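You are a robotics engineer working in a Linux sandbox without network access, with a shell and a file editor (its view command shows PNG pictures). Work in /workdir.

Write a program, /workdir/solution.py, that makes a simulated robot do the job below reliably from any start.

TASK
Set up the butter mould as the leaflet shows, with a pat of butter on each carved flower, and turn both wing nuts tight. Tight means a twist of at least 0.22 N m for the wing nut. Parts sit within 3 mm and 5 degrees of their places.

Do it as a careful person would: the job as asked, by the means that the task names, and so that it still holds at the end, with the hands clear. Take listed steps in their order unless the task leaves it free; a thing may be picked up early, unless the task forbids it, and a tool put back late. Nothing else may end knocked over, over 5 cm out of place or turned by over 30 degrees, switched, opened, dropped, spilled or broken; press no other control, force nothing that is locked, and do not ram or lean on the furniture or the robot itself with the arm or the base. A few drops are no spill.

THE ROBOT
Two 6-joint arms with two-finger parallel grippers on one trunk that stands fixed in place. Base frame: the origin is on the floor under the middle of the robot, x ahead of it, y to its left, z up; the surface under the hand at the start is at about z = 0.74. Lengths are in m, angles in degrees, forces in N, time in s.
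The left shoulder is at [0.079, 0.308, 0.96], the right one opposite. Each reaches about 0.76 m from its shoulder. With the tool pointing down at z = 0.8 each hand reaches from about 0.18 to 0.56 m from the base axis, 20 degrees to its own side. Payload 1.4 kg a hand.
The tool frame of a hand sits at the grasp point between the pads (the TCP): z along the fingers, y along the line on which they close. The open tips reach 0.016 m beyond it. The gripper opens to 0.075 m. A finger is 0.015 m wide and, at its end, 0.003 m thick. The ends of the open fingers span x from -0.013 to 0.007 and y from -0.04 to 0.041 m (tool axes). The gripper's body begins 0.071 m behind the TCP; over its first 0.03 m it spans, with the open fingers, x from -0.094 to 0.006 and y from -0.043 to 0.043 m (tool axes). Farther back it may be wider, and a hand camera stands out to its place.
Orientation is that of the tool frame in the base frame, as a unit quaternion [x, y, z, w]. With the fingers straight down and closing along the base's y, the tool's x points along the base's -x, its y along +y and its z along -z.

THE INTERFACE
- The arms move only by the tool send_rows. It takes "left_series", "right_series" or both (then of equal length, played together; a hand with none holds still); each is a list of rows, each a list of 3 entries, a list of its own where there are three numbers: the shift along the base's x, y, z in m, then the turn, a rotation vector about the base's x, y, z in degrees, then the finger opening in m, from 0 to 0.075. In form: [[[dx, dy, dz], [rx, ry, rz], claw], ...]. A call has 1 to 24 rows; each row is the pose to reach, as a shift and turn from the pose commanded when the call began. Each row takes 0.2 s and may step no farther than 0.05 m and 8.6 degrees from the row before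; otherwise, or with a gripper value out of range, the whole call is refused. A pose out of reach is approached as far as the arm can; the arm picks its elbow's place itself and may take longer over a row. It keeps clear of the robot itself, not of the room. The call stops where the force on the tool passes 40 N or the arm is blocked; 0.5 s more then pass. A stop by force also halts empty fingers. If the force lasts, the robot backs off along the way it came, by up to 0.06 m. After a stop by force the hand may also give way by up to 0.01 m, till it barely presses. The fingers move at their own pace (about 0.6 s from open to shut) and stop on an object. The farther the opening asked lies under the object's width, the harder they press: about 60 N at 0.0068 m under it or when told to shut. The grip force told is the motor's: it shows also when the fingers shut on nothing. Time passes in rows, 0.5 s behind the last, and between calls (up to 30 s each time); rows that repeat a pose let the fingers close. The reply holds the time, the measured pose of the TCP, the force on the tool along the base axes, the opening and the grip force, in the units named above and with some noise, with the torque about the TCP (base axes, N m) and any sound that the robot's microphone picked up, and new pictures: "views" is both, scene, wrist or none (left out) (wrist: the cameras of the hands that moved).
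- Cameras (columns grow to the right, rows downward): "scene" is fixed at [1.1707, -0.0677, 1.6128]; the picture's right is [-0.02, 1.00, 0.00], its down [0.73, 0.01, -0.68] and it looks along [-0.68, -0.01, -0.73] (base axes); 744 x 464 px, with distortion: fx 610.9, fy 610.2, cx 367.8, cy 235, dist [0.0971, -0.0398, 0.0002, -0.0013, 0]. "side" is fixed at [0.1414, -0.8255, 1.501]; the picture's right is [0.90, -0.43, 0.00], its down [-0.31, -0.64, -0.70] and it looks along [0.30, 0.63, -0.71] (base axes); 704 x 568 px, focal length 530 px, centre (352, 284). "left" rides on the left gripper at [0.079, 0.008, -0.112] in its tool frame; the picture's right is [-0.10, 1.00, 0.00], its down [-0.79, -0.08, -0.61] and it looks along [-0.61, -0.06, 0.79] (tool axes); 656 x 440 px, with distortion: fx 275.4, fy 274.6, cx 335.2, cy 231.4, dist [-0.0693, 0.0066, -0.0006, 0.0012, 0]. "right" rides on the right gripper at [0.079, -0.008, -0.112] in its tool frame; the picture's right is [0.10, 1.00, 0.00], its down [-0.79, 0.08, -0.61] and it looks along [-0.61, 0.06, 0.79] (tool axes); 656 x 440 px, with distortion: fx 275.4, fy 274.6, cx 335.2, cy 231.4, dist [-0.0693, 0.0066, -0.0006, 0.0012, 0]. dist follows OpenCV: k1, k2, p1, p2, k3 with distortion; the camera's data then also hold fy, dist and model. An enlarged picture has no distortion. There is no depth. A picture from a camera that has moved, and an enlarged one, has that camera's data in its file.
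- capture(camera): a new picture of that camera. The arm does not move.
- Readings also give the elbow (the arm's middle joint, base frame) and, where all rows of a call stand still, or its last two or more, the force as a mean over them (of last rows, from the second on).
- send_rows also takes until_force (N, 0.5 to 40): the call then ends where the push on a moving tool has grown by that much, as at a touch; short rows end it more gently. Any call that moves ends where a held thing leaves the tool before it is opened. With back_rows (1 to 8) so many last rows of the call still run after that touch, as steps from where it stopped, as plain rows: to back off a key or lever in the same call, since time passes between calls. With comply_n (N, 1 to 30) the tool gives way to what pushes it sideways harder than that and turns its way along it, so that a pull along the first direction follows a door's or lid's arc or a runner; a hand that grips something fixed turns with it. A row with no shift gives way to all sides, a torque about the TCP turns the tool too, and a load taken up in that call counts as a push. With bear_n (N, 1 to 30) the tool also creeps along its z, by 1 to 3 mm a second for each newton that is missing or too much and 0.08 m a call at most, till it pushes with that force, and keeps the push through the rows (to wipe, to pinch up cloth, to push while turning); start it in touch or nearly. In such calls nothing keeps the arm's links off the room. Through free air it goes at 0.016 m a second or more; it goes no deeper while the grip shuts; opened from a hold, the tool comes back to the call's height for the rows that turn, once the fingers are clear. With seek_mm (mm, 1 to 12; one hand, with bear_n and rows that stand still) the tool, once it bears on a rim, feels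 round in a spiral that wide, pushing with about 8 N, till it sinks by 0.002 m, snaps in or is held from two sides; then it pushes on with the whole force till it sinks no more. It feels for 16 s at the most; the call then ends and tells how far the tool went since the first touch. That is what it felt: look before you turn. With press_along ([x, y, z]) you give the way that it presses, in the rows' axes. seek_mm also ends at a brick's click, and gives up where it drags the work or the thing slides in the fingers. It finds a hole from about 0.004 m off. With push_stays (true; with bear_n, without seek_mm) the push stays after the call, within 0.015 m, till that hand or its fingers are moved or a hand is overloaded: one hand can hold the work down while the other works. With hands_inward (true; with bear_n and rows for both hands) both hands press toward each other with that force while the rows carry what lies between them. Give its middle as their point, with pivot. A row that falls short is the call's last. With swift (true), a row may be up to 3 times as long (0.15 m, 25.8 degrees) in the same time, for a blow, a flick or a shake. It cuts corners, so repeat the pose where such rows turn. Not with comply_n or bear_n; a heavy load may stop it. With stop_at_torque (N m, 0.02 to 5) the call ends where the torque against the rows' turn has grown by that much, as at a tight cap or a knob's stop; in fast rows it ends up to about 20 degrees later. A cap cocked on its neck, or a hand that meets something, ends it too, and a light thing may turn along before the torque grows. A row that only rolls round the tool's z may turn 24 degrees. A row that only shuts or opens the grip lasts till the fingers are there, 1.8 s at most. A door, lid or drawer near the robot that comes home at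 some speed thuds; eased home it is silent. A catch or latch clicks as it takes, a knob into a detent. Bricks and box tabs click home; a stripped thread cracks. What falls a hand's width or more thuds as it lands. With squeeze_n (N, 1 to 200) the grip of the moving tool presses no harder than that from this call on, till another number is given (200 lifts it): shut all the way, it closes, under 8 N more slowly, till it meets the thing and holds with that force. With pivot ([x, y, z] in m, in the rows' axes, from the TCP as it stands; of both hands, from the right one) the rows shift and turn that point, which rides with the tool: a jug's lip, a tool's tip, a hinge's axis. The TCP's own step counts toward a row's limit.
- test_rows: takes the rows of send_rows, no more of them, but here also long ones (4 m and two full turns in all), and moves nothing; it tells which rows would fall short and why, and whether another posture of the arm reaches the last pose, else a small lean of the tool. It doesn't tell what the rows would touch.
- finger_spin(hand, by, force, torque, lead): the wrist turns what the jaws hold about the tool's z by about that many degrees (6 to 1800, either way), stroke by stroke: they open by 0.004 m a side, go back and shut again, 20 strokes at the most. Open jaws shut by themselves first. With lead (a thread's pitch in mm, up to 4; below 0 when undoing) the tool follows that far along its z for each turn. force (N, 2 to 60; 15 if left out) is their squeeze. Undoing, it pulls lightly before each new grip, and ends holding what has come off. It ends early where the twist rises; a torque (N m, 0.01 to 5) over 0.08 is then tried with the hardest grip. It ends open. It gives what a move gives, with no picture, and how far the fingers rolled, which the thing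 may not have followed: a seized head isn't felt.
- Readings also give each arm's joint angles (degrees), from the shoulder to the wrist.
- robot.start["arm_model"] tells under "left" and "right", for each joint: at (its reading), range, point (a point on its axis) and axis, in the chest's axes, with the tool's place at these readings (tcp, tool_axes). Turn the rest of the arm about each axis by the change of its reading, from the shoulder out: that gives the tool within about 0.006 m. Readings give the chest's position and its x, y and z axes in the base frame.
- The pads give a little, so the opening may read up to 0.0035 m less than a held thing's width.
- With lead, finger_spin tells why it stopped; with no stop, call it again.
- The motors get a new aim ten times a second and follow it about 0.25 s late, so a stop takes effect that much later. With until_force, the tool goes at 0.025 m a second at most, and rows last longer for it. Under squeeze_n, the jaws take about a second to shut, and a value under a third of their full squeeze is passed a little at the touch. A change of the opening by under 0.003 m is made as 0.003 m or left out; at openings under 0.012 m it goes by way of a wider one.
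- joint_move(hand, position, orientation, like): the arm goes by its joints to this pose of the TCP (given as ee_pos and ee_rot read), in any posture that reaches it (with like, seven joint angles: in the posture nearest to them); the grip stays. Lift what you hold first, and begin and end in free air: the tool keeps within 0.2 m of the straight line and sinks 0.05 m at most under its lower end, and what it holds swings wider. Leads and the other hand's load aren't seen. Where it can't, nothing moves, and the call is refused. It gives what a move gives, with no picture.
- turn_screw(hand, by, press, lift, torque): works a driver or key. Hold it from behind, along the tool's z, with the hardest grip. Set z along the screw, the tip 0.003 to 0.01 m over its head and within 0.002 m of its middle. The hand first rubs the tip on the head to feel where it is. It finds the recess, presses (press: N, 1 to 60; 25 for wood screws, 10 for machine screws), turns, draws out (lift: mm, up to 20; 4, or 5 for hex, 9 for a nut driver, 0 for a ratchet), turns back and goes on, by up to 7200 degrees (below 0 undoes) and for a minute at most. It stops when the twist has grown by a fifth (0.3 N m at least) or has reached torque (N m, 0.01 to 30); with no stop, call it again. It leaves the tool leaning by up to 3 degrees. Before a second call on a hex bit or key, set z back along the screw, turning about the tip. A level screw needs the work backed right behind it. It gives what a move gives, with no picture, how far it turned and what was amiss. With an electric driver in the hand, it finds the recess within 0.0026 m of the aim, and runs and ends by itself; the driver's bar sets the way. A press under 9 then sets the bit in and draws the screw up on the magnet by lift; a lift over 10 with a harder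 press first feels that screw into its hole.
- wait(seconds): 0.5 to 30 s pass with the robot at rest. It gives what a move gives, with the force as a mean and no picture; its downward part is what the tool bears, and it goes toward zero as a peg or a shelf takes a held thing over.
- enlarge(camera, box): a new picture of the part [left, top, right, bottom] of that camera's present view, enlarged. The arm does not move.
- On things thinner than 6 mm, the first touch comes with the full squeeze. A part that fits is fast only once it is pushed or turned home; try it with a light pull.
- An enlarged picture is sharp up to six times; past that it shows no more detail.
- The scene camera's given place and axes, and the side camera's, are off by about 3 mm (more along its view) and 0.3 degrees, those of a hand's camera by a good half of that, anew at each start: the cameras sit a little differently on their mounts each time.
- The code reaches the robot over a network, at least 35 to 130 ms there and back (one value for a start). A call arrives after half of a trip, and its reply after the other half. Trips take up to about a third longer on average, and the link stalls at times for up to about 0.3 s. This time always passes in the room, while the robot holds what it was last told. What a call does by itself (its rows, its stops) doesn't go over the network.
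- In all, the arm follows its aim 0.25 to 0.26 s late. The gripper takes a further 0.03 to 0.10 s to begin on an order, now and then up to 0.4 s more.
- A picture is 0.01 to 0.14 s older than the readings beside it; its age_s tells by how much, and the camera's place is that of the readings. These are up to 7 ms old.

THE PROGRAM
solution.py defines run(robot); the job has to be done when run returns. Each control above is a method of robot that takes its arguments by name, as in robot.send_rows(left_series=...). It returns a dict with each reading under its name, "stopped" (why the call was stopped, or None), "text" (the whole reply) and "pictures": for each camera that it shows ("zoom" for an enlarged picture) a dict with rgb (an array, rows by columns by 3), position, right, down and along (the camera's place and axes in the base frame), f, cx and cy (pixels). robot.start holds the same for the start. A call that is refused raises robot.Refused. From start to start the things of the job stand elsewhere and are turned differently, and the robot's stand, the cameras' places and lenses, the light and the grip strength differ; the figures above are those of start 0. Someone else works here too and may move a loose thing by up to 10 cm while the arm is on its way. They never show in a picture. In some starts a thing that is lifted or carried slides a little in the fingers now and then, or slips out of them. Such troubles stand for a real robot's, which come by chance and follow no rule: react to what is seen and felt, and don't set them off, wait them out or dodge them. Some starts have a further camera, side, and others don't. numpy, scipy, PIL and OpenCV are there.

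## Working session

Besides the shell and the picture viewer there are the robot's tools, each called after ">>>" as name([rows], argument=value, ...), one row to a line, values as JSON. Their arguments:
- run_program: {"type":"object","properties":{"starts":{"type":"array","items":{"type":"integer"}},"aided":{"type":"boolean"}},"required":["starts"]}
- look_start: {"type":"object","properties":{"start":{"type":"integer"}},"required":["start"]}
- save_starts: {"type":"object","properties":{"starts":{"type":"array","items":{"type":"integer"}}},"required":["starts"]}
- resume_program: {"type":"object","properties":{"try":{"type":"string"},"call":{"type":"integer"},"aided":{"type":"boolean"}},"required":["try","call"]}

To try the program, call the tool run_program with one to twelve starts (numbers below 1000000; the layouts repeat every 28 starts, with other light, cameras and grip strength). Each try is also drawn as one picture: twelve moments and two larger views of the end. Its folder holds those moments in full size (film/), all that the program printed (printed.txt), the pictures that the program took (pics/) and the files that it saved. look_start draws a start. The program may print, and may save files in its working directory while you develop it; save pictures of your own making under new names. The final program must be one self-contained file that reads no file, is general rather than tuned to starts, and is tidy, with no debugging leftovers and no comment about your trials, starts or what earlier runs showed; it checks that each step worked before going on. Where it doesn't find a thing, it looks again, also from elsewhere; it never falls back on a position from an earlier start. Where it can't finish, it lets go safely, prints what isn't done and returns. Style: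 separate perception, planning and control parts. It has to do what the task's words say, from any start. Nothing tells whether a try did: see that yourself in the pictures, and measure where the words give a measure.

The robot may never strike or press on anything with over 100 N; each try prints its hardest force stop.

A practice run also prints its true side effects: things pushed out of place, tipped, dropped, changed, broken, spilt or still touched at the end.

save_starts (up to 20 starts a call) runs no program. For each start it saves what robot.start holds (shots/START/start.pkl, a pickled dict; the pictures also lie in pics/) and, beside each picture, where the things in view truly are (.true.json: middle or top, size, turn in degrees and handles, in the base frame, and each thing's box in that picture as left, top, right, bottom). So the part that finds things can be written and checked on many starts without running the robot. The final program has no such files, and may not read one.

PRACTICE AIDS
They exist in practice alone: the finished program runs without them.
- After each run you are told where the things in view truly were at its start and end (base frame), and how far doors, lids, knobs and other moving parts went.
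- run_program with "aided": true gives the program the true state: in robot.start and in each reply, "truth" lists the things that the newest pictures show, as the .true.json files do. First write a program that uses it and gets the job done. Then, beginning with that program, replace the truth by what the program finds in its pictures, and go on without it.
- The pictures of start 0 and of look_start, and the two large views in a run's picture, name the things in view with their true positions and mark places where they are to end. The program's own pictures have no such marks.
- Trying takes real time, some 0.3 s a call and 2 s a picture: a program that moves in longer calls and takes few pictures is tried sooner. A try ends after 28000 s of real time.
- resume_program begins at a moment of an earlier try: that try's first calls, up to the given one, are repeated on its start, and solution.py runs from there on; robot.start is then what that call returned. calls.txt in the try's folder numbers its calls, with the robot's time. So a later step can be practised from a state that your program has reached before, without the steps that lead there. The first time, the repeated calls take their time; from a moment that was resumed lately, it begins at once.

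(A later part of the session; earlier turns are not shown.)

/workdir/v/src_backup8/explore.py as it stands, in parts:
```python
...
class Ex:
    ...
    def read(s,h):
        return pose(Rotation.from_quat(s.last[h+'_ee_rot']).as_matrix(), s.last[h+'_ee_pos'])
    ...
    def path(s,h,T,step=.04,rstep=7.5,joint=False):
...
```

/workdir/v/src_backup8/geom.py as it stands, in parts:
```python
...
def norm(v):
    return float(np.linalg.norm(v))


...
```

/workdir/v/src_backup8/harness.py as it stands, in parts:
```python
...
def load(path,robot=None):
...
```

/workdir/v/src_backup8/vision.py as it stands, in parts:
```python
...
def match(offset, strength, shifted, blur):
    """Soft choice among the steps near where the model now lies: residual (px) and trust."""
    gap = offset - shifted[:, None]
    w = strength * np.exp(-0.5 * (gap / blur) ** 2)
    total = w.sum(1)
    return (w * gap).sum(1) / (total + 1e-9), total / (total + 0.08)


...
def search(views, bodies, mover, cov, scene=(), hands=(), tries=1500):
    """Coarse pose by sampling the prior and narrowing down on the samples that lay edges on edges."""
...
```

```bash
cd /workdir && cat > t_but5.py <<'E'
import sys,glob,pickle,re,os,numpy as np
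for d in sorted(glob.glob('runs/0[3-9]*_start*')):
    if not os.path.exists(d+'/log.txt') or not os.path.exists(d+'/rec'): continue
    L=open(d+'/log.txt').read().split('\n'); cur=None; c=0
    for i,l in enumerate(L):
        if '=== move' in l: cur=l if 'butter' in l else None
        m=re.match(r'\[(\d+) .*\] grasp miss (.*)',l)
        if m and cur and c<3:
            c+=1; n=int(m[1])+1; h='left' if ' left ' in cur else 'right'; out=[]
            for k in range(n-1,n+4):
                try: kk,kw,r=pickle.load(open(f'{d}/rec/{k:03d}.pkl','rb'))
                except FileNotFoundError: break
                if h+'_width' in r: out.append('%.1f/%.1f'%(r[h+'_width']*1000,r[h+'_grasp_force']))
            kk,kw,r=pickle.load(open(f'{d}/rec/{n:03d}.pkl','rb')); r0=pickle.load(open(f'{d}/rec/{n-1:03d}.pkl','rb'))[2]
            tr=[t for t in r.get('truth') or [] if t['name']=='butter pat']
            idx=int(np.argmin([np.linalg.norm(np.array(t['centre'])-r[h+'_ee_pos']) for t in tr])) if len(tr)==2 else '?'
            print(d[5:],n,'pat',idx,'sq',kw.get('squeeze_n'),'dt %.1f'%(r['clock']-r0['clock']),re.search(r'lean \S+',cur)[0],' '.join(out),m[2].split(']')[0]+']')
E
python t_but5.py | sort -k4,4 -s
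```

```text
039_start0 230 pat 0 sq 4 dt 2.3 lean 10 60.8/0.1 42.4/4.0 42.2/3.9 42.2/3.7 42.2/3.9 [-0.0 -0.7 1.1]
039_start11 199 pat 0 sq 4 dt 2.1 lean 10 61.0/0.2 41.6/6.2 41.6/5.8 41.6/6.0 41.6/6.8 [0.5 -0.2 0.9]
039_start17 188 pat 0 sq 4 dt 2.6 lean 10 60.9/0.1 41.4/6.7 41.4/6.5 41.4/6.9 41.4/7.2 [0.4 -0.9 0.3]
039_start5 269 pat 0 sq 4 dt 2.7 lean 10 61.0/0.1 42.7/2.7 42.7/2.2 42.7/2.3 42.7/2.3 [-1.4 0.1 -0.2]
042_start13 245 pat 0 sq 4 dt 2.0 lean 30 59.6/0.0 42.0/4.8 42.0/4.6 42.0/4.9 42.0/4.8 [0.1 -0.6 -0.3]
042_start16 233 pat 0 sq 4 dt 2.4 lean 10 60.5/0.1 42.1/3.1 42.1/4.0 42.1/3.7 42.1/4.1 [0.0 0.8 -0.7]
042_start4 217 pat 0 sq 4 dt 2.0 lean 10 60.5/0.1 42.0/4.1 42.0/4.0 42.0/3.5 42.0/4.1 [-0.3 -0.1 -0.2]
059_start18 280 pat 0 sq 4 dt 2.5 lean 20 61.1/0.0 42.5/2.6 42.5/3.2 42.5/3.3 42.5/3.0 [-0.9 0.3 -0.7]
061_start13 268 pat 0 sq 4 dt 2.3 lean 30 59.5/0.1 42.2/4.2 42.2/3.8 42.2/4.5 42.2/4.0 [0.4 -1.3 0.3]
061_start18 225 pat 0 sq 4 dt 2.1 lean 20 61.1/0.1 41.4/6.4 41.4/7.1 41.4/7.4 41.4/7.0 [-0.6 -0.4 0.4]
061_start19 248 pat 0 sq 4 dt 2.1 lean 10 61.0/0.2 42.6/3.3 42.6/2.9 42.6/3.2 42.6/2.6 [1.0 1.1 0.3]
061_start4 202 pat 0 sq 4 dt 2.3 lean 10 60.9/0.1 41.3/7.2 41.3/7.2 41.3/7.4 41.3/7.6 [-0.8 1.2 -0.0]
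062_start29 192 pat 0 sq 4 dt 2.2 lean 20 61.0/0.1 42.5/2.8 42.5/2.5 42.5/3.3 42.5/3.0 [-0.5 1.1 0.5]
062_start30 198 pat 0 sq 4 dt 2.2 lean 20 60.6/0.1 42.1/3.6 42.1/4.2 42.1/3.8 42.1/3.9 [0.4 -1.1 0.5]
062_start40 169 pat 0 sq 4 dt 2.8 lean 10 61.2/0.0 41.6/6.2 41.6/5.8 41.6/6.2 41.6/6.1 [-0.1 -0.3 -0.5]
062_start43 256 pat 0 sq 4 dt 1.8 lean 20 60.5/0.2 42.3/4.1 42.3/3.9 42.3/4.0 42.3/4.5 [0.5 0.3 0.5]
063_start19 211 pat 0 sq 4 dt 2.2 lean 10 60.8/0.1 41.7/5.6 41.7/6.1 41.7/6.6 41.7/6.1 [0.8 -0.4 0.6]
063_start34 231 pat 0 sq 4 dt 1.8 lean 20 60.8/0.1 42.4/3.0 42.4/2.6 42.4/3.1 42.4/3.1 [1.1 -0.1 -0.2]
063_start36 196 pat 0 sq 4 dt 1.8 lean 10 61.0/0.0 42.5/2.7 42.8/2.9 42.8/2.9 42.8/3.1 [1.3 -0.9 0.3]
064_start31 191 pat 0 sq 6 dt 2.1 lean 20 60.8/0.1 41.0/9.0 40.3/12.0 40.3/12.7 40.3/12.6 [0.1 0.2 0.7]
064_start35 227 pat 0 sq 6 dt 1.9 lean 10 60.5/0.0 42.1/4.3 42.1/3.6 42.1/3.9 42.1/3.5 [0.0 -0.9 -0.6]
064_start35 253 pat 0 sq 6 dt 2.0 lean 10 60.5/0.1 42.3/11.7 42.1/4.9 42.1/4.0 42.1/4.3 [-0.5 0.3 -0.9]
064_start38 213 pat 0 sq 6 dt 2.4 lean 10 61.6/0.1 41.4/6.6 41.4/6.8 41.4/7.1 41.4/6.6 [-0.1 -0.6 -1.3]
039_start0 246 pat 1 sq 4 dt 2.1 lean 10 60.2/0.2 40.6/11.0 39.8/8.1 39.8/7.9 39.8/8.0 [0.1 -1.0 0.1]
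039_start11 214 pat 1 sq 4 dt 2.0 lean 30 59.6/0.1 41.8/5.6 41.8/5.2 41.8/5.2 41.8/5.3 [-0.8 1.0 -0.6]
039_start17 203 pat 1 sq 4 dt 2.0 lean 20 60.3/0.1 42.1/4.6 42.1/4.2 42.1/4.3 42.1/4.4 [-0.4 -0.6 0.2]
039_start5 283 pat 1 sq 4 dt 2.1 lean 20 59.7/0.1 42.4/3.5 42.4/3.6 42.4/3.0 42.4/3.1 [-0.7 -0.3 -0.7]
042_start13 229 pat 1 sq 4 dt 1.8 lean 20 61.0/0.0 41.6/6.1 41.6/6.4 41.6/6.0 41.6/6.2 [-0.5 -0.9 -0.1]
042_start16 219 pat 1 sq 4 dt 2.2 lean 10 61.0/0.1 41.6/6.1 41.6/6.6 41.6/6.3 41.6/7.0 [0.5 0.4 -0.0]
042_start4 202 pat 1 sq 4 dt 2.2 lean 10 60.9/0.0 41.3/7.3 41.3/6.4 41.3/7.0 41.3/6.8 [0.0 -0.9 0.1]
059_start18 294 pat 1 sq 4 dt 2.3 lean 30 60.7/0.0 42.2/4.0 42.2/4.2 42.2/4.2 42.2/3.8 [-0.9 -0.8 -0.0]
061_start13 254 pat 1 sq 4 dt 2.0 lean 20 61.0/0.2 42.5/3.0 42.5/2.8 42.5/2.5 42.5/3.5 [0.3 -0.4 0.3]
061_start18 239 pat 1 sq 4 dt 2.1 lean 30 60.3/0.0 42.9/2.3 37.7/3.9 37.7/7.7 37.7/7.3 [0.4 0.0 1.1]
061_start19 264 pat 1 sq 4 dt 1.4 lean 20 74.5/0.1 60.8/5.1 60.8/5.7 60.8/5.8 60.8/5.2 [0.1 0.5 -0.3]
061_start4 217 pat 1 sq 4 dt 2.0 lean 10 60.5/0.1 40.6/11.6 38.8/7.2 38.8/6.9 38.8/7.7 [-0.7 0.1 -0.5]
062_start29 212 pat 1 sq 4 dt 1.5 lean 40 75.1/0.1 61.0/4.7 61.0/4.6 61.0/4.6 61.0/4.7 [0.8 0.7 0.4]
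062_start30 180 pat 1 sq 4 dt 2.2 lean 10 61.1/0.0 42.6/2.8 42.6/2.9 42.6/2.7 42.6/2.9 [0.0 -0.1 0.9]
062_start40 185 pat 1 sq 4 dt 2.0 lean 40 74.7/0.1 61.9/3.0 61.9/2.8 62.1/2.3 62.1/2.0 [0.5 -0.3 0.4]
062_start43 237 pat 1 sq 4 dt 1.9 lean 10 61.0/0.0 42.6/2.9 42.6/3.2 42.6/2.9 42.6/3.0 [0.3 0.7 0.1]
063_start19 230 pat 1 sq 4 dt 1.4 lean 20 74.8/0.1 61.0/5.6 61.0/5.3 61.0/5.3 61.0/4.9 [-0.2 -0.7 0.1]
063_start34 249 pat 1 sq 4 dt 2.0 lean 30 59.6/0.0 41.6/5.3 41.6/5.0 41.6/4.7 41.6/5.0 [-0.0 -0.4 0.2]
063_start36 212 pat 1 sq 4 dt 2.2 lean 20 59.7/0.1 42.0/4.7 42.0/4.9 42.0/4.9 42.0/4.6 [-0.5 0.2 -0.6]
063_start4 187 pat 1 sq 4 dt 1.8 lean 20 61.2/0.1 42.7/2.7 42.7/3.0 42.7/2.9 42.7/3.0 [-0.2 1.0 -1.1]
064_start31 170 pat 1 sq 6 dt 1.8 lean 10 61.2/0.0 41.0/8.8 41.0/8.6 41.0/8.9 41.0/8.8 [0.9 -1.1 0.2]
064_start35 245 pat 1 sq 6 dt 2.5 lean 10 61.2/0.0 41.6/0.0 53.6/0.1 53.6/0.1 [0.9 -0.3 1.1]
064_start38 202 pat 1 sq 6 dt 1.8 lean 10 61.2/0.1 41.4/9.2 41.4/0.1 53.6/0.1 53.6/0.0 [0.7 -0.1 1.1]
064_start38 235 pat 1 sq 6 dt 1.8 lean 30 60.4/0.1 42.6/0.0 42.6/0.1 54.3/0.0 54.3/0.1 [-0.2 0.3 0.5]
```

```bash
cd /workdir && cat > solution.py <<'E'
def run(robot):
    def g(*ws, **kw):
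        t0 = g.t
        r = robot.send_rows(right_series=[[[0,0,0],[0,0,0],w/1000] for w in ws], **kw); g.t = r['clock']
        print(ws if len(ws)<3 else (ws[0],'..',ws[-1]), kw or '', '-> %.1f/%.1f dt %.1f'%(r['right_width']*1000, r['right_grasp_force'], g.t-t0), (r['stopped'] or '')[:60])
    g.t = robot.start['clock']
    g(70, squeeze_n=200); g(66.5); g(63); g(60); g(58); g(56); g(55); g(54); g(51); g(62); g(61,60,59,58,57,56,55,54,53,52); g(52)
    for w in (42.8, 42.8, 42.4, 42.0, 41.6, 41.2, 40.8):
        g(50); g(w+3.1); g(w); g(w)
    g(50); g(45.5); g(42.4)
    for start in (48, 52, 61):
        g(start); g(42.0); g(42.0)
    g(50); g(45.5); g(42.4)
    for w in (40.4, 40.0, 39.5):
        g(50); g(w+3.1); g(w); g(w)
        g(50); g(45.5); g(42.4)
E
```

```text
(no output)
```

>>> resume_program(try="064_start38", call=201)

```text
start 38: the program ran to its end; ended at 564 s after 76 calls; force stops 0; side effects: bm butter1 is still touched; picture: runs/065_start38/film.png
truly, at the start (base frame, m): mould base middle [0.482, 0.051, 0.8], turned -86.0 degrees; long side middle [0.374, 0.446, 0.776], turned 7.0 degrees; long side middle [0.38, 0.396, 0.776], turned 7.0 degrees; cross board middle [0.386, 0.347, 0.773], turned 7.0 degrees; cross board middle [0.392, 0.297, 0.773], turned 7.0 degrees; cross board middle [0.398, 0.247, 0.773], turned 7.0 degrees; carved plate middle [0.533, 0.374, 0.746], turned -21.0 degrees; butter pat middle [0.401, -0.21, 0.762], turned 2.0 degrees; pressing block middle [0.514, 0.254, 0.756], turned 58.0 degrees; carved plate middle [0.711, -0.362, 0.746], turned -66.0 degrees; butter pat middle [0.404, -0.296, 0.762], turned 2.0 degrees; pressing block middle [0.528, -0.192, 0.756], turned -116.0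 degrees; press bar middle [0.281, -0.263, 0.747], turned -93.0 degrees; wing nut middle [0.311, 0.105, 0.749], turned 132.0 degrees; wing nut middle [0.335, 0.007, 0.749], turned -174.0 degrees; butter slate middle [0.402, -0.253, 0.744], turned -88.0 degrees
truly, at the end (base frame, m): mould base middle [0.382, 0.044, 0.8], turned -89.0 degrees; long side middle [0.411, 0.045, 0.786], turned -89.0 degrees; long side middle [0.353, 0.044, 0.786], turned -89.0 degrees; cross board middle [0.382, 0.045, 0.789], turned 1.0 degrees; cross board middle [0.384, -0.033, 0.789], turned 2.0 degrees; cross board middle [0.381, 0.123, 0.789], turned 2.0 degrees; carved plate middle [0.382, 0.006, 0.77], turned -89.0 degrees; butter pat middle [0.401, -0.21, 0.762], turned 2.0 degrees; pressing block middle [0.544, 0.253, 0.756], turned 58.0 degrees; carved plate middle [0.381, 0.084, 0.77], turned 91.0 degrees; butter pat middle [0.404, -0.295, 0.762], turned 2.0 degrees; pressing block middle [0.528, -0.192, 0.756], turned -116.0 degrees; press bar middle [0.281, -0.263, 0.747], turned -93.0 degrees; wing nut middle [0.525, 0.441, 0.751], turned 100.0 degrees; wing nut middle [0.484, -0.42, 0.751], turned 66.0 degrees; butter slate middle [0.402, -0.253, 0.744], turned -88.0 degrees
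(70,) {'squeeze_n': 200} -> 69.9/0.2 dt 1.0 
(66.5,)  -> 66.1/0.0 dt 1.3 
(63,)  -> 63.1/0.0 dt 1.3 
(60,)  -> 60.0/0.1 dt 0.9 
(58,)  -> 57.0/0.2 dt 1.3 
(56,)  -> 57.0/0.1 dt 0.8 
(55,)  -> 54.0/0.1 dt 1.3 
(54,)  -> 54.0/0.2 dt 0.8 
(51,)  -> 50.9/0.1 dt 1.4 
(62,)  -> 61.9/0.0 dt 0.8 
(61, '..', 52)  -> 53.2/0.1 dt 2.6 
(52,)  -> 53.2/0.1 dt 0.8 
(50,)  -> 50.2/0.0 dt 1.3 
(45.9,)  -> 46.0/0.0 dt 1.1 
(42.8,)  -> 41.8/5.3 dt 0.8 
(42.8,)  -> 41.8/5.1 dt 0.8 
(50,)  -> 49.8/0.0 dt 0.8 
(45.9,)  -> 46.0/0.0 dt 0.8 
(42.8,)  -> 42.9/1.5 dt 1.3 
(42.8,)  -> 42.9/1.9 dt 0.8 
(50,)  -> 50.2/0.1 dt 1.1 
(45.5,)  -> 45.2/0.0 dt 1.0 
(42.4,)  -> 42.6/3.0 dt 0.8 
(42.4,)  -> 42.6/3.4 dt 0.8 
(50,)  -> 49.8/0.0 dt 1.0 
(45.1,)  -> 44.5/0.0 dt 1.0 
(42.0,)  -> 42.2/3.8 dt 0.8 
(42.0,)  -> 42.2/3.3 dt 0.9 
(50,)  -> 50.2/0.1 dt 0.8 
(44.7,)  -> 44.5/0.1 dt 0.8 
(41.6,)  -> 42.2/4.5 dt 1.4 
(41.6,)  -> 42.2/4.9 dt 0.8 
(50,)  -> 50.2/0.0 dt 0.8 
(44.300000000000004,)  -> 44.1/0.0 dt 0.8 
(41.2,)  -> 42.2/4.6 dt 1.3 
(41.2,)  -> 42.2/4.7 dt 0.8 
(50,)  -> 50.2/0.1 dt 1.1 
(43.9,)  -> 44.1/0.3 dt 5.6 
(40.8,)  -> 41.4/6.6 dt 1.0 
(40.8,)  -> 41.4/6.6 dt 0.8 
(50,)  -> 50.5/0.0 dt 1.0 
(45.5,)  -> 45.2/0.0 dt 1.0 
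(42.4,)  -> 42.9/2.2 dt 1.3 
(48,)  -> 47.9/0.1 dt 0.9 
(42.0,)  -> 42.6/3.0 dt 1.0 
(42.0,)  -> 42.6/3.3 dt 0.8 
(52,)  -> 52.4/0.1 dt 1.0 
(42.0,)  -> 41.8/6.0 dt 1.2 
(42.0,)  -> 41.8/6.2 dt 0.9 
(61,)  -> 60.8/0.2 dt 1.0 
(42.0,)  -> 42.2/3.4 dt 1.0 
(42.0,)  -> 42.2/3.3 dt 0.8 
(50,)  -> 50.2/0.1 dt 1.0 
(45.5,)  -> 45.2/0.0 dt 1.1 
(42.4,)  -> 42.9/2.0 dt 1.3 
(50,)  -> 49.8/0.2 dt 1.0 
(43.5,)  -> 44.1/0.0 dt 0.8 
(40.4,)  -> 41.4/7.3 dt 1.0 
(40.4,)  -> 41.4/7.1 dt 0.8 
(50,)  -> 50.2/0.0 dt 1.1 
(45.5,)  -> 45.2/0.1 dt 1.0 
(42.4,)  -> 42.9/1.7 dt 0.8 
(50,)  -> 49.8/0.2 dt 1.0 
(43.1,)  -> 42.9/1.6 dt 1.0 
(40.0,)  -> 41.0/9.2 dt 1.0 
(40.0,)  -> 41.0/9.7 dt 0.8 
(50,)  -> 49.8/0.1 dt 1.1 
(45.5,)  -> 46.0/0.1 dt 0.8 
(42.4,)  -> 42.6/3.2 dt 0.8 
(50,)  -> 49.4/0.0 dt 1.0 
(42.6,)  -> 42.9/2.3 dt 1.0 
(39.5,)  -> 41.0/9.9 dt 1.0 
(39.5,)  -> 41.0/10.4 dt 0.9 
(50,)  -> 49.8/0.0 dt 1.0 
(45.5,)  -> 46.0/0.0 dt 1.0 
(42.4,)  -> 41.4/6.0 dt 0.8
```

```bash
cd /workdir && sed -n 1,19p runs/064_start35/log.txt | cut -c1-200; ls runs/064_start35/ov | head -20 | tr '\n' ' '; python - <<'E'
import pickle,cv2,numpy as np
ims=[]
for n in (3,6,7,8,9,10,11,25,26,27,28):
    k,kw,r=pickle.load(open(f'runs/064_start35/rec/{n:03d}.pkl','rb'))
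    for c,p in r['pictures'].items():
        im=cv2.resize(p['rgb'][...,::-1],(600,402)); cv2.putText(im,f'{c} {n}',(5,20),0,.6,(0,0,255),2); ims.append(im)
    print(n,[(t['name'],t['centre']) for t in r.get('truth') or [] if t['centre'][1]<-0.52])
while len(ims)%3: ims.append(ims[0]*0)
cv2.imwrite('/tmp/a.png',np.vstack([np.hstack(ims[i:i+3]) for i in range(0,len(ims),3)]))
E
```

```text
CK 12 99s real 41s cpu
[12 57s] === move press bar right cost 3.5 lean 10 w 28 [343.5 -268.2 739.8] -> [340.0 -600.0 740.0] False 
[14 72s] look r press 0.00/173 | bad: ['press']
[15 74s] look r press 0.01/125 | bad: ['press']
[15] TROUBLE the press bar is not where it should be
CK 15 107s real 43s cpu
Trouble: the press bar is not where it should be
[18 77s] spot press bar was [343.5 -268.3 739.8] ('q 1.00 share 1.00', '[288.1 -269.5 739.8]', 89, 1) [([0.293, -0.27, 0.747], 89.0, 0)]
CK 18 113s real 46s cpu
[18 77s] === move press bar right cost 3.8 lean 10 w 28 [288.1 -269.5 739.8] -> [340.0 -600.0 740.0] False 
[24 92s] grasp miss [-2.3 0.3 0.5] [-0.2 0.6 0.0]
[25 93s] width 27.1 28.0
[28 100s] tilt 2.2
[28] TROUBLE the press bar does not get down to the table
CK 28 134s real 47s cpu
Trouble: the press bar does not get down to the table
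[31 107s] tilt 0.45
CK 33 146s real 47s cpu
[33 111s] === move wing nut right cost 4.3 lean 44 w 46 [348.7 -88.2 749.1] -> [480.0 -480.0 743.9] False 
013.jpg 014.jpg 015.jpg 018.jpg 019.jpg 020.jpg 021.jpg 026.jpg 033.jpg 035.jpg 036.jpg 037.jpg 041.jpg 046.jpg 048.jpg 049.jpg 050.jpg 053.jpg 058.jpg 059.jpg 3 []
6 [('little fir', [0.38, -0.69, 0.767])]
7 []
8 []
9 []
10 []
11 []
25 []
26 []
27 [('press bar', [0.345, -0.6, 0.768]), ('little fir', [0.362, -0.731, 0.749])]
28 [('press bar', [0.352, -0.606, 0.759]), ('little fir', [0.365, -0.735, 0.749])]
```

View /tmp/a.png

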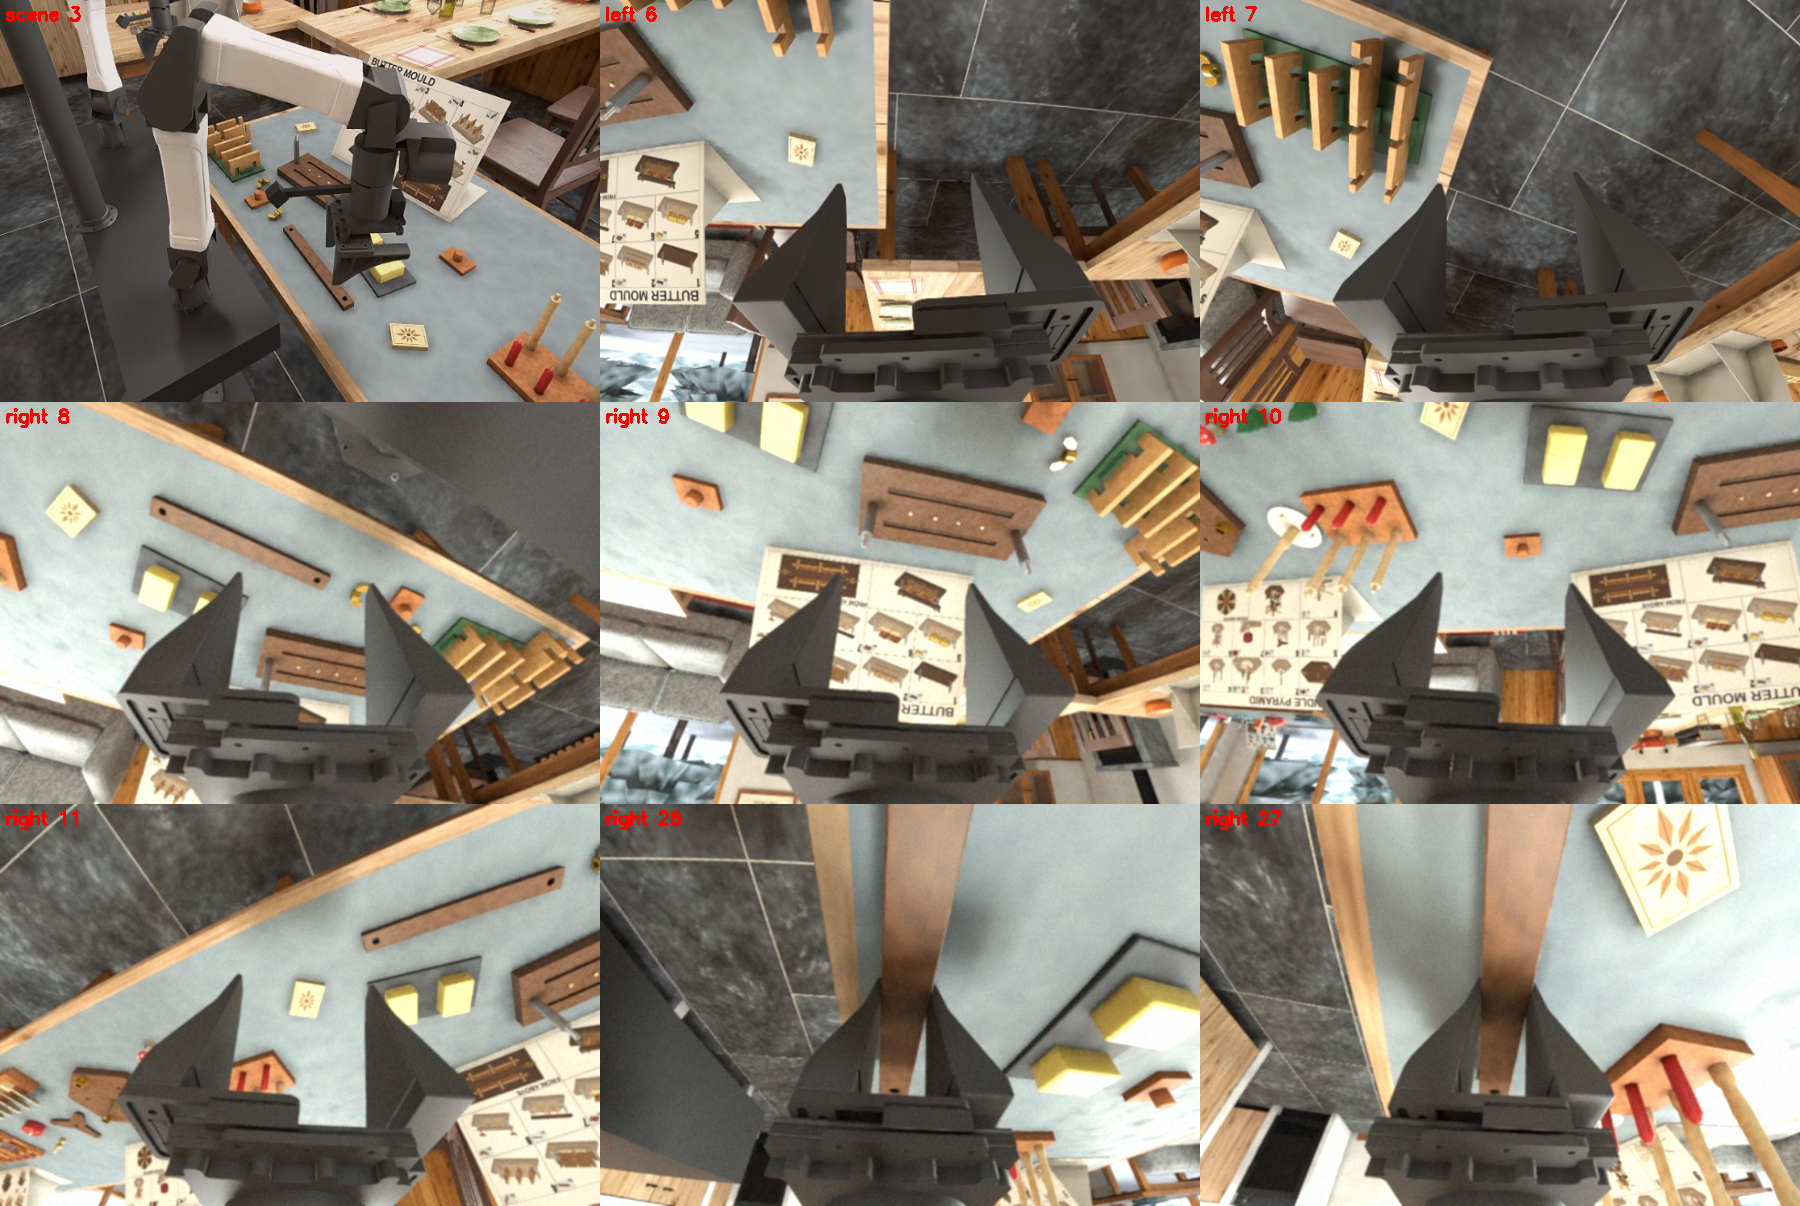

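```bash
cd /workdir && cat src/finding.py
```

```text
from scipy.optimize import linprog
from world import *



def tipped(kind, rot):
    return pose(rot, -UP * (SHAPES[kind].corners @ rot[2]).min())


# A wing nut rests standing, lying on its boss, or nodding on the boss's rim and the tops of its wings.
LYING = pose(rot_x(math.pi / 2), UP * 9 * MM)
NODDING = pose(rot_x(123.2 * DEG), UP * 14.1 * MM)
ON_SIDE, ON_END, UPSIDE_DOWN = rot_x(math.pi / 2), rot_y(-math.pi / 2), rot_x(math.pi)
RESTS = {kind: np.array([np.eye(4), *others]) for kind, others in {
    **dict.fromkeys(SHAPES, []),
    "wing nut": [LYING, NODDING],
    "long side": [tipped("long side", ON_SIDE)],
    "cross board": [tipped("cross board", ON_SIDE)],
    "butter pat": [tipped("butter pat", ON_SIDE), tipped("butter pat", ON_END)],
    "carved plate": [tipped("carved plate", ON_END), tipped("carved plate", UPSIDE_DOWN)]}.items()}
HALF_TURN = pose(rot_z(math.pi))


def rest_of(kind, place):
    """Which of its rests a part at this pose is nearest to; 0 is upright."""
    up = place[..., 2, :3]
    return np.argmax(np.where([True, True, False], np.abs(up), up) @ RESTS[kind][:, 2, :3].T, -1)


def at_rest(kind, place):
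    """The pose in which a part that is let go about there rests on the table; a lying nut is taken as level."""
    rest = RESTS[kind][rest_of(kind, place)]
    turn = (place if place[2, :2] @ rest[2, :2] >= 0 else place @ HALF_TURN)[:3, :3] @ rest[:3, :3].T
    return pose(rot_z(math.atan2(turn[1, 0] - turn[0, 1], turn[0, 0] + turn[1, 1])), (*place[:2, 3], TABLE)) @ rest


def is_perched(kind, place):
    """Whether a part at this pose lies on something other than the table, its stand or its slate."""
    rest = at_rest(kind, place)
    return place[2, 3] > rest[2, 3] + 0.011 or (kind != "wing nut" and norm(place[2, :3] - rest[2, :3]) > 3 * DEG)


# Ranges of warmth, hue and brightness, all as logarithms and relative to the mat.
TONES = {"mat": ((-0.2, 0.05), (-0.1, 0.1), (-0.45, 0.25)),
         "slate": ((-0.35, 0.04), (-0.15, 0.05), (-1.3, -0.35)),
         "green": ((-0.4, 0.2), (0.35, 9), (-2.5, -0.2)),
         "brown": ((0.15, 0.62), (-0.2, -0.02), (-2, -0.1)),
         "orange": ((0.5, 1.1), (-0.12, 0.01), (-1.5, 0.2)),
         "tan": ((0.42, 0.9), (0.025, 0.12), (-1.5, 0.5)),
         "cream": ((0.22, 0.65), (0.04, 0.2), (-0.7, 0.9)),
         "yellow": ((0.28, 0.95), (0.2, 0.45), (-1, 0.9)),
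         "brass": ((0.3, 1.4), (0.13, 0.35), (-1.6, 0.7)),
         "glint": ((0.14, 0.6), (-0.05, 0.3), (0.2, 2)),
         "paper": ((0.13, 0.75), (-0.15, 0.12), (-1.2, 1.2))}
TONE_SOFTNESS = (0.07, 0.05, 0.2)
LEVELS = np.arange(0, 0.12, 0.016)
WORK_AREA = np.array([(0.12, -0.66), (0.95, 0.76)])


class Floor:
    """The table seen from above, in cells: where a part may be put down, and how high unknown things stand."""

    CELL, CORNER, SIZE = 2 * MM, np.array([-0.1, -0.9]), (550, 900)

    def __init__(self):
        self.usable = np.zeros(self.SIZE, bool)
        self.heights = self.heights_of([BEAM])

    @classmethod
    def cells(cls, pts):
        at = np.rint((np.asarray(pts)[..., :2] - cls.CORNER) / cls.CELL).astype(int)
        return np.clip(at[..., 0], 0, cls.SIZE[0] - 1), np.clip(at[..., 1], 0, cls.SIZE[1] - 1)

    @classmethod
    def heights_of(cls, bodies):
        heights = np.full(cls.SIZE, TABLE, np.float32)
        for pts in sorted((apply(b.pose, c) for b in bodies for _, c in b.shape.solids), key=lambda c: c[:, 2].max()):
            cls.paint(heights, pts, max(pts[:, 2].max(), TABLE))
        return heights

    def shun(self, point):
        i, j = self.cells(point)
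        self.usable[max(i - 8, 0):i + 8, max(j - 8, 0):j + 8] = False

    @classmethod
    def paint(cls, image, pts, value):
        if len(pts):
            cv2.fillConvexPoly(image, cv2.convexHull(np.column_stack(cls.cells(pts)[::-1]).astype(np.int32)), float(value))


def disc(radius):
    return cv2.getStructuringElement(cv2.MORPH_ELLIPSE, (2 * round(radius) + 1,) * 2)


def table_grid(low, high, cell):
    return np.mgrid[low[0]:high[0]:cell, low[1]:high[1]:cell].transpose(1, 2, 0)


class Picture:
    """A view read for its colours. `covers` are the parts of the robot that may be in it."""

    def __init__(self, view, covers):
        self.view, self.covers, self.tones = view, covers, {}
        logs = np.log(view.smooth + 8) @ np.float32([[1, -0.5, 1 / 3], [0, 1, 1 / 3], [-1, -0.5, 1 / 3]])
        samples = logs[1::3, 1::3]
        self.table = view.on_level(np.mgrid[1:view.height:3, 1:view.width:3][::-1].transpose(1, 2, 0), TABLE)
        self.covered = hidden(view.pose[:3, 3], self.table, covers, 2 * MM).reshape(samples.shape[:2])
        useful = (np.abs(self.table[:, :2] - [0.5, 0]) < [0.3, 0.6]).all(1) & ~self.covered.ravel()
        samples = samples.reshape(-1, 3)[useful if useful.sum() > 200 else slice(None)]
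        rank = samples @ [1, 0, -0.2] + np.abs(samples[:, 1] - np.median(samples[:, 1]))
        self.features = logs - np.median(samples[rank <= np.percentile(rank, 25)], axis=0)
        self.features[..., 1] /= np.maximum(self.features[..., 0], 0.3)
        self.features[..., 0] += self.features[..., 2] / 4

    def likeness(self, names):
        """For each pixel, from 0 to 1, how well it matches one of these tones."""
        for name in set(names) - set(self.tones):
            low, high = np.float32(TONES[name]).T
            beyond = np.maximum(low - self.features, self.features - high) / np.float32(TONE_SOFTNESS)
            self.tones[name] = np.clip(1 - beyond.max(2), 0, 1)
        return np.max([self.tones[name] for name in names], axis=0)

    def open_pixels(self, bodies):
        """1 where neither the robot nor one of these bodies stands before the table."""
        covered = hidden(self.view.pose[:3, 3], self.table, bodies, 2 * MM).reshape(self.covered.shape) | self.covered
        return cv2.resize(1 - covered.astype(np.float32), (self.view.width, self.view.height))

    def lay_out(self, image, grid, height):
        """The image's values over each cell of the grid at this height; 0 out of view."""
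        pixel, depth, flat = self.view.project(np.dstack([grid, np.full(grid.shape[:2], TABLE + height)]))
        pixel[(depth < 0.02) | (np.abs(flat) > 1.7).any(-1)] = -9
        return cv2.remap(image, pixel.astype(np.float32), None, cv2.INTER_LINEAR)


class Sighting:
    """A pose of a thing, how well a picture agrees with it (0 to 1), and the share of its outline that is in view."""

    def __init__(self, looks, where, quality, share):
        self.looks, self.pose, self.quality, self.share = looks, where, quality, share
        self.centre = apply(where, UP * looks.shape.size[2] / 2)
        self.weight = (quality - 0.35) * share


class Looks:
    """How a thing that rests in a certain way is recognised: by its tones at some heights (mm) and by its edges."""

    def __init__(self, shape, layers, turns, rest=np.eye(4), period=math.pi, cell=3):
        self.shape, self.cell, self.yaws = shape, cell * MM, np.arange(turns) * period / turns
        self.layers = [(height * MM, tones.split()) for height, tones in layers]
        self.tones = sorted({tone for _, tones in self.layers for tone in tones})
        self.rest = shift(*-apply(rest, UP * shape.size[2] / 2)[:2], 0) @ rest

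    def place(self, xy, yaw):
        return pose(rot_z(yaw), (*xy, TABLE)) @ self.rest

    @functools.cache
    def stencils(self, yaw):
        """The thing's cross-sections at the layers' heights, and a ring round them, as weights about its middle."""
        where = self.place((0, 0), yaw)
        half = (np.ceil(np.abs(apply(where, self.shape.corners)[:, :2]).max(0) / self.cell) + 5) * self.cell
        grid, cuts = table_grid(-half, half + self.cell / 2, self.cell), []
        for height, _ in self.layers:
            pts = apply(inv(where), np.dstack([grid, np.full(grid.shape[:2], TABLE + height)]))
            cuts.append(np.float32(np.any([(pts @ planes[:, :3].T + planes[:, 3] < self.cell / 4).all(2)
                                           for planes, _ in self.shape.solids], axis=0)))
        ring = cv2.dilate(np.max(cuts, axis=0), disc(4)) - cv2.dilate(np.max(cuts, axis=0), disc(1))
        return [cut / cut.sum() / len(cuts) for cut in cuts] + [-ring / ring.sum()]

    def places(self, picture, free, area=WORK_AREA, level=0.0):
        """The best few poses, this high over the table, at which the thing's tones fill its shape and stop round it."""
        grid = table_grid(*area, self.cell)
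        laid = [picture.lay_out((picture.likeness(tones) - 0.5) * free, grid, level + height) for height, tones in self.layers]
        laid.append(np.min(laid, axis=0))
        scores = [sum(cv2.filter2D(layer, -1, stencil, borderType=0) for layer, stencil in zip(laid, self.stencils(yaw)))
                  for yaw in self.yaws]
        best, turn, found = np.max(scores, axis=0), np.argmax(scores, axis=0), []
        while len(found) < 3 and best.max() > 0.42:
            at = np.unravel_index(np.argmax(best), best.shape)
            found.append(moved(self.place(grid[at], self.yaws[turn[at]]), UP * level))
            best[np.linalg.norm(grid - grid[at], axis=2) < 0.02 + self.shape.size[:2].min() / 3] = 0
        return found

    def find(self, picture, known):
        """Sightings on the bare table, best first."""
        found = [self.refine(picture, where, known) for where in self.places(picture, picture.open_pixels(known))]
        return sorted(found, key=lambda s: -s.weight)

    def settled(self, where, heights):
        """The pose in which the thing, lowered there, lies on what stands under it."""
        corners = apply(self.rest, self.shape.corners)
        low, high = corners.min(0)[:2] + 3 * MM, corners.max(0)[:2] - 3 * MM
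        under = np.stack(np.meshgrid(*np.linspace(low, high, 15).T, 0), -1).reshape(-1, 3)
        under = apply(where @ inv(self.rest), under)
        middle = under.mean(0)
        planes = np.column_stack([(under - middle)[:, :2], np.ones(len(under))])
        a, b, z = linprog([0, 0, 1], -planes, -heights[Floor.cells(under)], bounds=[(-0.8, 0.8)] * 2 + [(0, None)]).x
        return shift(0, 0, z - middle[2]) @ about(middle, exp_rot([math.atan(b), -math.atan(a), 0])) @ where

    def refine(self, picture, where, known, perched=False):
        """The sighting near this pose whose edges fit best."""
        view, body = picture.view, Body(self.shape, where)
        mover, size = Mover(body, apply(where, UP * self.shape.size[2] / 2)), norm(self.shape.size[:2]) / MM
        cov = spread((2.5 + size / 50, 2.5 + size / 50, 0.3), (0.2, 0.2, min(700 / size, 8))) + perched * spread(4, 8)
        if len(visible_edges(view, body, known, picture.covers, 3.0)["pixel"]) < 10:
            return Sighting(self, where, 0.0, 0.0)
        for tries in [1500, 1500] if perched else [400]:
            search([view], [body], mover, cov, known, picture.covers, tries)
        fit([view], [body], [mover], cov * 3, known, picture.covers, blurs=(1.6, 1.0), spacing=3.0)
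        return self.judge(picture, body, known)

    def judge(self, picture, body, known):
        """Whether there are edges on its outline, its tones within and the mat without."""
        view, eye = picture.view, picture.view.pose[:3, 3]
        e, whole = visible_edges(view, body, known, picture.covers, 3.0), edge_points(view, body, 3.0)
        pixel, normal = e["pixel"][e["rim"]], e["normal"][e["rim"]]
        if len(pixel) < 6:
            return Sighting(self, body.pose, 0.0, 0.0)
        alone = whole["rim"] & ~hidden(eye, apply(body.pose, whole["local"] + whole["lift"]), [body])
        outside = pixel + normal * 3.5
        bare = ~hidden(eye, view.on_level(outside, TABLE), [body, *known, *picture.covers])
        inner = view.colours(pixel - normal * 2.5, picture.likeness(self.tones)).mean()
        outer = (view.colours(outside, picture.likeness(["mat", "slate"]))[bare].sum() + 2) / (bare.sum() + 2)
        on_edges = support(view, body, known, picture.covers)[0]
        return Sighting(self, body.pose, on_edges * min(inner / 0.9, 1) * (0.3 + 0.7 * outer), len(pixel) / alone.sum())


WANTED = [(Looks(SHAPES["base"], [(3, "brown"), (22, "brown")], 24, cell=4), 1),
          (Looks(FULL_RACK, [(4, "green tan"), (25, "tan"), (48, "tan")], 60, period=2 * math.pi, cell=4), 1),
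          (Looks(SHAPES["leaflet"], [(1, "paper"), (70, "paper"), (150, "paper")], 48, period=2 * math.pi, cell=8), 1),
          (Looks(SHAPES["press bar"], [(2, "brown"), (12, "brown")], 45, cell=4), 1),
          (Looks(SHAPES["butter pat"], [(10, "yellow"), (34, "yellow")], 12, shift(0, 0, 8 * MM)), 2),
          (Looks(SHAPES["pressing block"], [(1, "orange"), (9, "orange")], 12), 2),
          (Looks(SHAPES["carved plate"], [(1, "cream tan"), (11, "cream tan")], 12), 2),
          (Looks(SHAPES["wing nut"], [(7.5, "brass glint"), (10.5, "brass glint")], 18, LYING, 2 * math.pi, 2.5), 2)]
STRAYS = [Looks(SHAPES[kind], [(height, tones) for height in heights], turns, rest, period * math.pi, cell)
          for kind, tones, cell, ways in (
              ("press bar", "brown", 4, [(np.eye(4), (2, 12), 45, 1)]),
              ("pressing block", "orange", 3, [(np.eye(4), (1, 9), 12, 1)]),
              ("carved plate", "cream tan", 3, zip(RESTS["carved plate"], [(1, 11), (2, 60)], [12, 18], [1, 1])),
              ("butter pat", "yellow", 3, zip(RESTS["butter pat"], [(2, 26), (2, 42), (2, 62)], [12] * 3, [1] * 3)),
              ("long side", "cream tan", 3, zip(RESTS["long side"], [(3, 45), (1, 9)], [45, 90], [1, 2])),
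              ("cross board", "cream tan", 3, zip(RESTS["cross board"], [(3, 45), (1, 9)], [30, 48], [1, 2])),
              ("wing nut", "brass glint", 2.5, [(np.eye(4), (4, 11), 12, 1), (LYING, (7.5, 10.5), 18, 2), (NODDING, (6, 12), 18, 2),
                                                *((LYING @ pose(rot_z(a * DEG)), (6, 12), 18, 2) for a in (-20, 20))]))
          for rest, heights, turns, period in ways]


class Finder:
    """Fills the world with the things that the pictures show."""

    def __init__(self, world):
        self.world, self.pictures, self.sightings, self.found = world, [], [], {}

    def read(self, view, camera):
        return Picture(view, self.world.covers(camera))

    def missing(self):
        return [looks for looks, count in WANTED if len(self.world.of_kind(looks.shape.name)) < count]

    def is_new(self, sighting):
        """Whether the place of the sighting is not taken by a known thing."""
        def inside(point, body):
            return (np.abs(apply(inv(body.pose), point) - UP * body.shape.size[2] / 2) < body.shape.size / 2 + 8 * MM).all()

        body = Body(sighting.looks.shape, sighting.pose)
        return not any(inside(sighting.centre, t) or inside(t.centre, body) for t in self.world.known
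                       if t.kind not in ("board stand", "slate"))

    def adopt(self, sighting, shift_mm):
        thing = Thing(sighting.looks.shape, sighting.pose)
        loose = thing.kind in ("base", "butter pat")
        self.found[thing] = sighting.looks
        return self.world.add(thing, spread((shift_mm, shift_mm, 1.5 if loose else 0.2), (0.3, 0.6 if loose else 0.3, 5)))

    def recognise(self, view, camera):
        """Finds known things in a view whose camera may be well off, and corrects the camera by them."""
        view.pose = camera.pose
        picture, pairs, found = self.read(view, camera), [], []
        for looks in {looks for t, looks in self.found.items() if view.inside(view.project(t.centre)[0], -20)}:
            for s in looks.find(picture, []):
                twin = min(self.world.of_kind(looks.shape.name), key=lambda t: norm(t.centre - s.centre))
                if s.quality > 0.55 and s.share > 0.8:
                    pairs.append((norm(twin.centre - s.centre) - 0.1 * s.quality, twin, view.project(s.centre)[0]))
        for _, twin, pixel in sorted(pairs, key=lambda row: row[0]):
            if twin not in found and self.world.sight(view, camera, twin, pixel):
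                found.append(twin)
        return found

    def take_in(self, view, camera):
        """Fits what is known to the view and adds what it shows beyond doubt."""
        known = self.recognise(view, camera)
        self.world.observe(view, camera, known if len(known) < 3 else None)
        picture = self.read(view, camera)
        for looks in self.missing():
            for sighting in looks.find(picture, self.world.things):
                if sighting.quality > 0.72 and sighting.share > 0.8 and looks in self.missing() and self.is_new(sighting):
                    self.world.observe(view, camera, [self.adopt(sighting, 25)], rough=False)
                elif sighting.quality > 0.35:
                    self.sightings.append(sighting)
        self.pictures.append(picture)

    def evidence(self, looks, where, known):
        """The weight of all pictures for a thing at this pose, and the pose that fits them together."""
        sightings = [looks.refine(picture, where, known) for picture in self.pictures]
        agreeing = [p for p, s in zip(self.pictures, sightings) if s.weight > 0.05]
        body = Body(looks.shape, max(sightings, key=lambda s: s.weight).pose)
        fit([p.view for p in agreeing], [body], [Mover(body, body.pose[:3, 3])], spread((5, 5, 0.3), (0.2, 0.2, 5)), known)
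        return sum(max(s.weight, s.weight / 3) for s in sightings), body.pose

    def settle(self):
        """Drops the things that the pictures taken together do not bear out, and adds those that they do."""
        for thing, looks in list(self.found.items()):
            if self.evidence(looks, thing.pose, [t for t in self.world.things if t is not thing])[0] < 0.3:
                self.world.things.remove(thing)
                del self.found[thing]
        for looks in self.missing():
            weighed = []
            for s in sorted((s for s in self.sightings if s.looks is looks and self.is_new(s)), key=lambda s: -s.weight)[:8]:
                weighed.append((*self.evidence(looks, s.pose, self.world.things), s))
            for weight, where, s in sorted(weighed, key=lambda row: -row[0]):
                if weight > 0.3 and looks in self.missing() and self.is_new(s):
                    self.adopt(Sighting(looks, where, s.quality, s.share), 4)

    def spot(self, view, camera, thing, reach):
        """The best sighting of a lost thing within this reach of where it was, on the table or on other things, or None."""
        area = np.clip(thing.centre[:2] + np.outer([-1, 1], [1, 1]) * (reach + norm(thing.shape.size[:2]) / 2), *WORK_AREA)
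        picture, known = self.read(view, camera), self.world.known
        ways = [looks for looks in STRAYS if looks.shape.name == thing.kind]
        if not ways:
            parts = [(t.shape, inv(thing.pose) @ t.pose) for t in self.world.things if thing in (t, t.base)]
            tones = "brown cream tan yellow orange" if parts[1:] else "brown"
            ways = [Looks(joined(thing.kind, thing.shape.size, parts), [(3, tones), (22, tones)], 48, period=2 * math.pi, cell=4)]
        kin = {looks.shape.name for looks in STRAYS if looks.tones == ways[0].tones} | {"leaflet"}
        free = picture.open_pixels([t for t in known if t.kind in kin])
        heights = cv2.erode(Floor.heights_of(t for t in known if t.kind != "leaflet" and not t.holder), disc(1))
        expected = [ways[0].refine(picture, where, known) for where in thing.guesses + [thing.pose] * (thing.kind == "base")]
        sightings = []
        for looks, level in itertools.product(ways, LEVELS if reach < 0.5 and thing.kind != "base" else [0]):
            for where in looks.places(picture, free, area, level):
                lying = looks.settled(where, heights)
                if abs(apply(lying, UP * thing.shape.size[2] / 2)[2] - apply(where, UP * thing.shape.size[2] / 2)[2]) < 0.012:
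                    sightings.append(looks.refine(picture, lying, known, is_perched(thing.kind, lying)))
        sightings = [s for s in expected if s.share > 0.25] + [s for s in sightings if s.share > 0.5]
        sightings = [s for s in sightings if all(norm(s.centre - t.centre) > 8 * MM for t in known)]
        return max(sightings, key=lambda s: s.quality * min(s.share + 0.5, 1), default=None)

    def add_holders(self):
        """Tells the boards from their stand, and puts the slate under the butter."""
        world = self.world
        for full in world.of_kind(FULL_RACK.name):
            world.things.remove(full)
            for kind, place in [("board stand", np.eye(4))] + RACK_SLOTS:
                thing = world.add(Thing(SHAPES[kind], full.pose @ place), np.zeros((6, 6)))
                world.put(thing, thing.pose, spread((1.5, 0.5, 0.2), (0.5, 0.2, 0.5), thing.pose[:3, :3]), full)
        a, b = (t.pose[:3, 3] for t in world.of_kind("butter pat"))
        if norm(a - b) < 0.1:
            where = pose(rot_z(math.atan2(*(a - b)[1::-1])), (*(a + b)[:2] / 2, TABLE))
            world.add(Thing(SHAPES["slate"], where), spread((3, 3, 0.2), (0.2, 0.2, 2)))

    def floor(self):
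        """Maps the bare mat, and carves out of the rest how high it may stand."""
        floor, things = Floor(), self.world.things
        grid = table_grid(Floor.CORNER, Floor.CORNER + (np.array(Floor.SIZE) - 0.5) * Floor.CELL, Floor.CELL)
        mats = [cv2.erode(p.likeness(["mat"]) * p.open_pixels([]), None) for p in self.pictures]
        bare = np.max([p.lay_out(mat, grid, 0) for p, mat in zip(self.pictures, mats)], axis=0) > 0.6
        other = sum(p.lay_out((1 - p.likeness(["mat", "slate"])) * p.open_pixels(things), grid, 0) for p in self.pictures)
        known = np.zeros(Floor.SIZE, np.uint8)
        for t in things:
            Floor.paint(known, apply(t.pose, t.shape.corners), 1)
        known = cv2.dilate(known, disc(5))
        count, labels = cv2.connectedComponents(cv2.morphologyEx(np.uint8(bare), cv2.MORPH_OPEN, disc(3)))
        mat = np.uint8(np.isin(labels, labels[(cv2.dilate(known, disc(3)) > 0) & (labels > 0)]))
        table = np.zeros(Floor.SIZE, np.uint8)
        Floor.paint(table, grid[mat > 0], 1)
        standing = cv2.morphologyEx(np.uint8(~bare & (other > 1.5)) & table & (1 - known), cv2.MORPH_OPEN, disc(4)) > 0
        floor.usable = (cv2.morphologyEx(mat | known, cv2.MORPH_CLOSE, disc(8)) & table > 0) & ~standing
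        for height in np.arange(0.01, 0.3, 0.015):
            floor.heights[standing] = np.maximum(floor.heights[standing], TABLE + height)
            cells = grid[standing]
            cells = np.resize(cells, (len(cells) // 500 + 1, 500, 2))
            clear = np.max([p.lay_out(mat, cells, height) for p, mat in zip(self.pictures, mats)], axis=0) > 0.6
            standing[standing] = ~clear.ravel()[:standing.sum()]
        return floor
```

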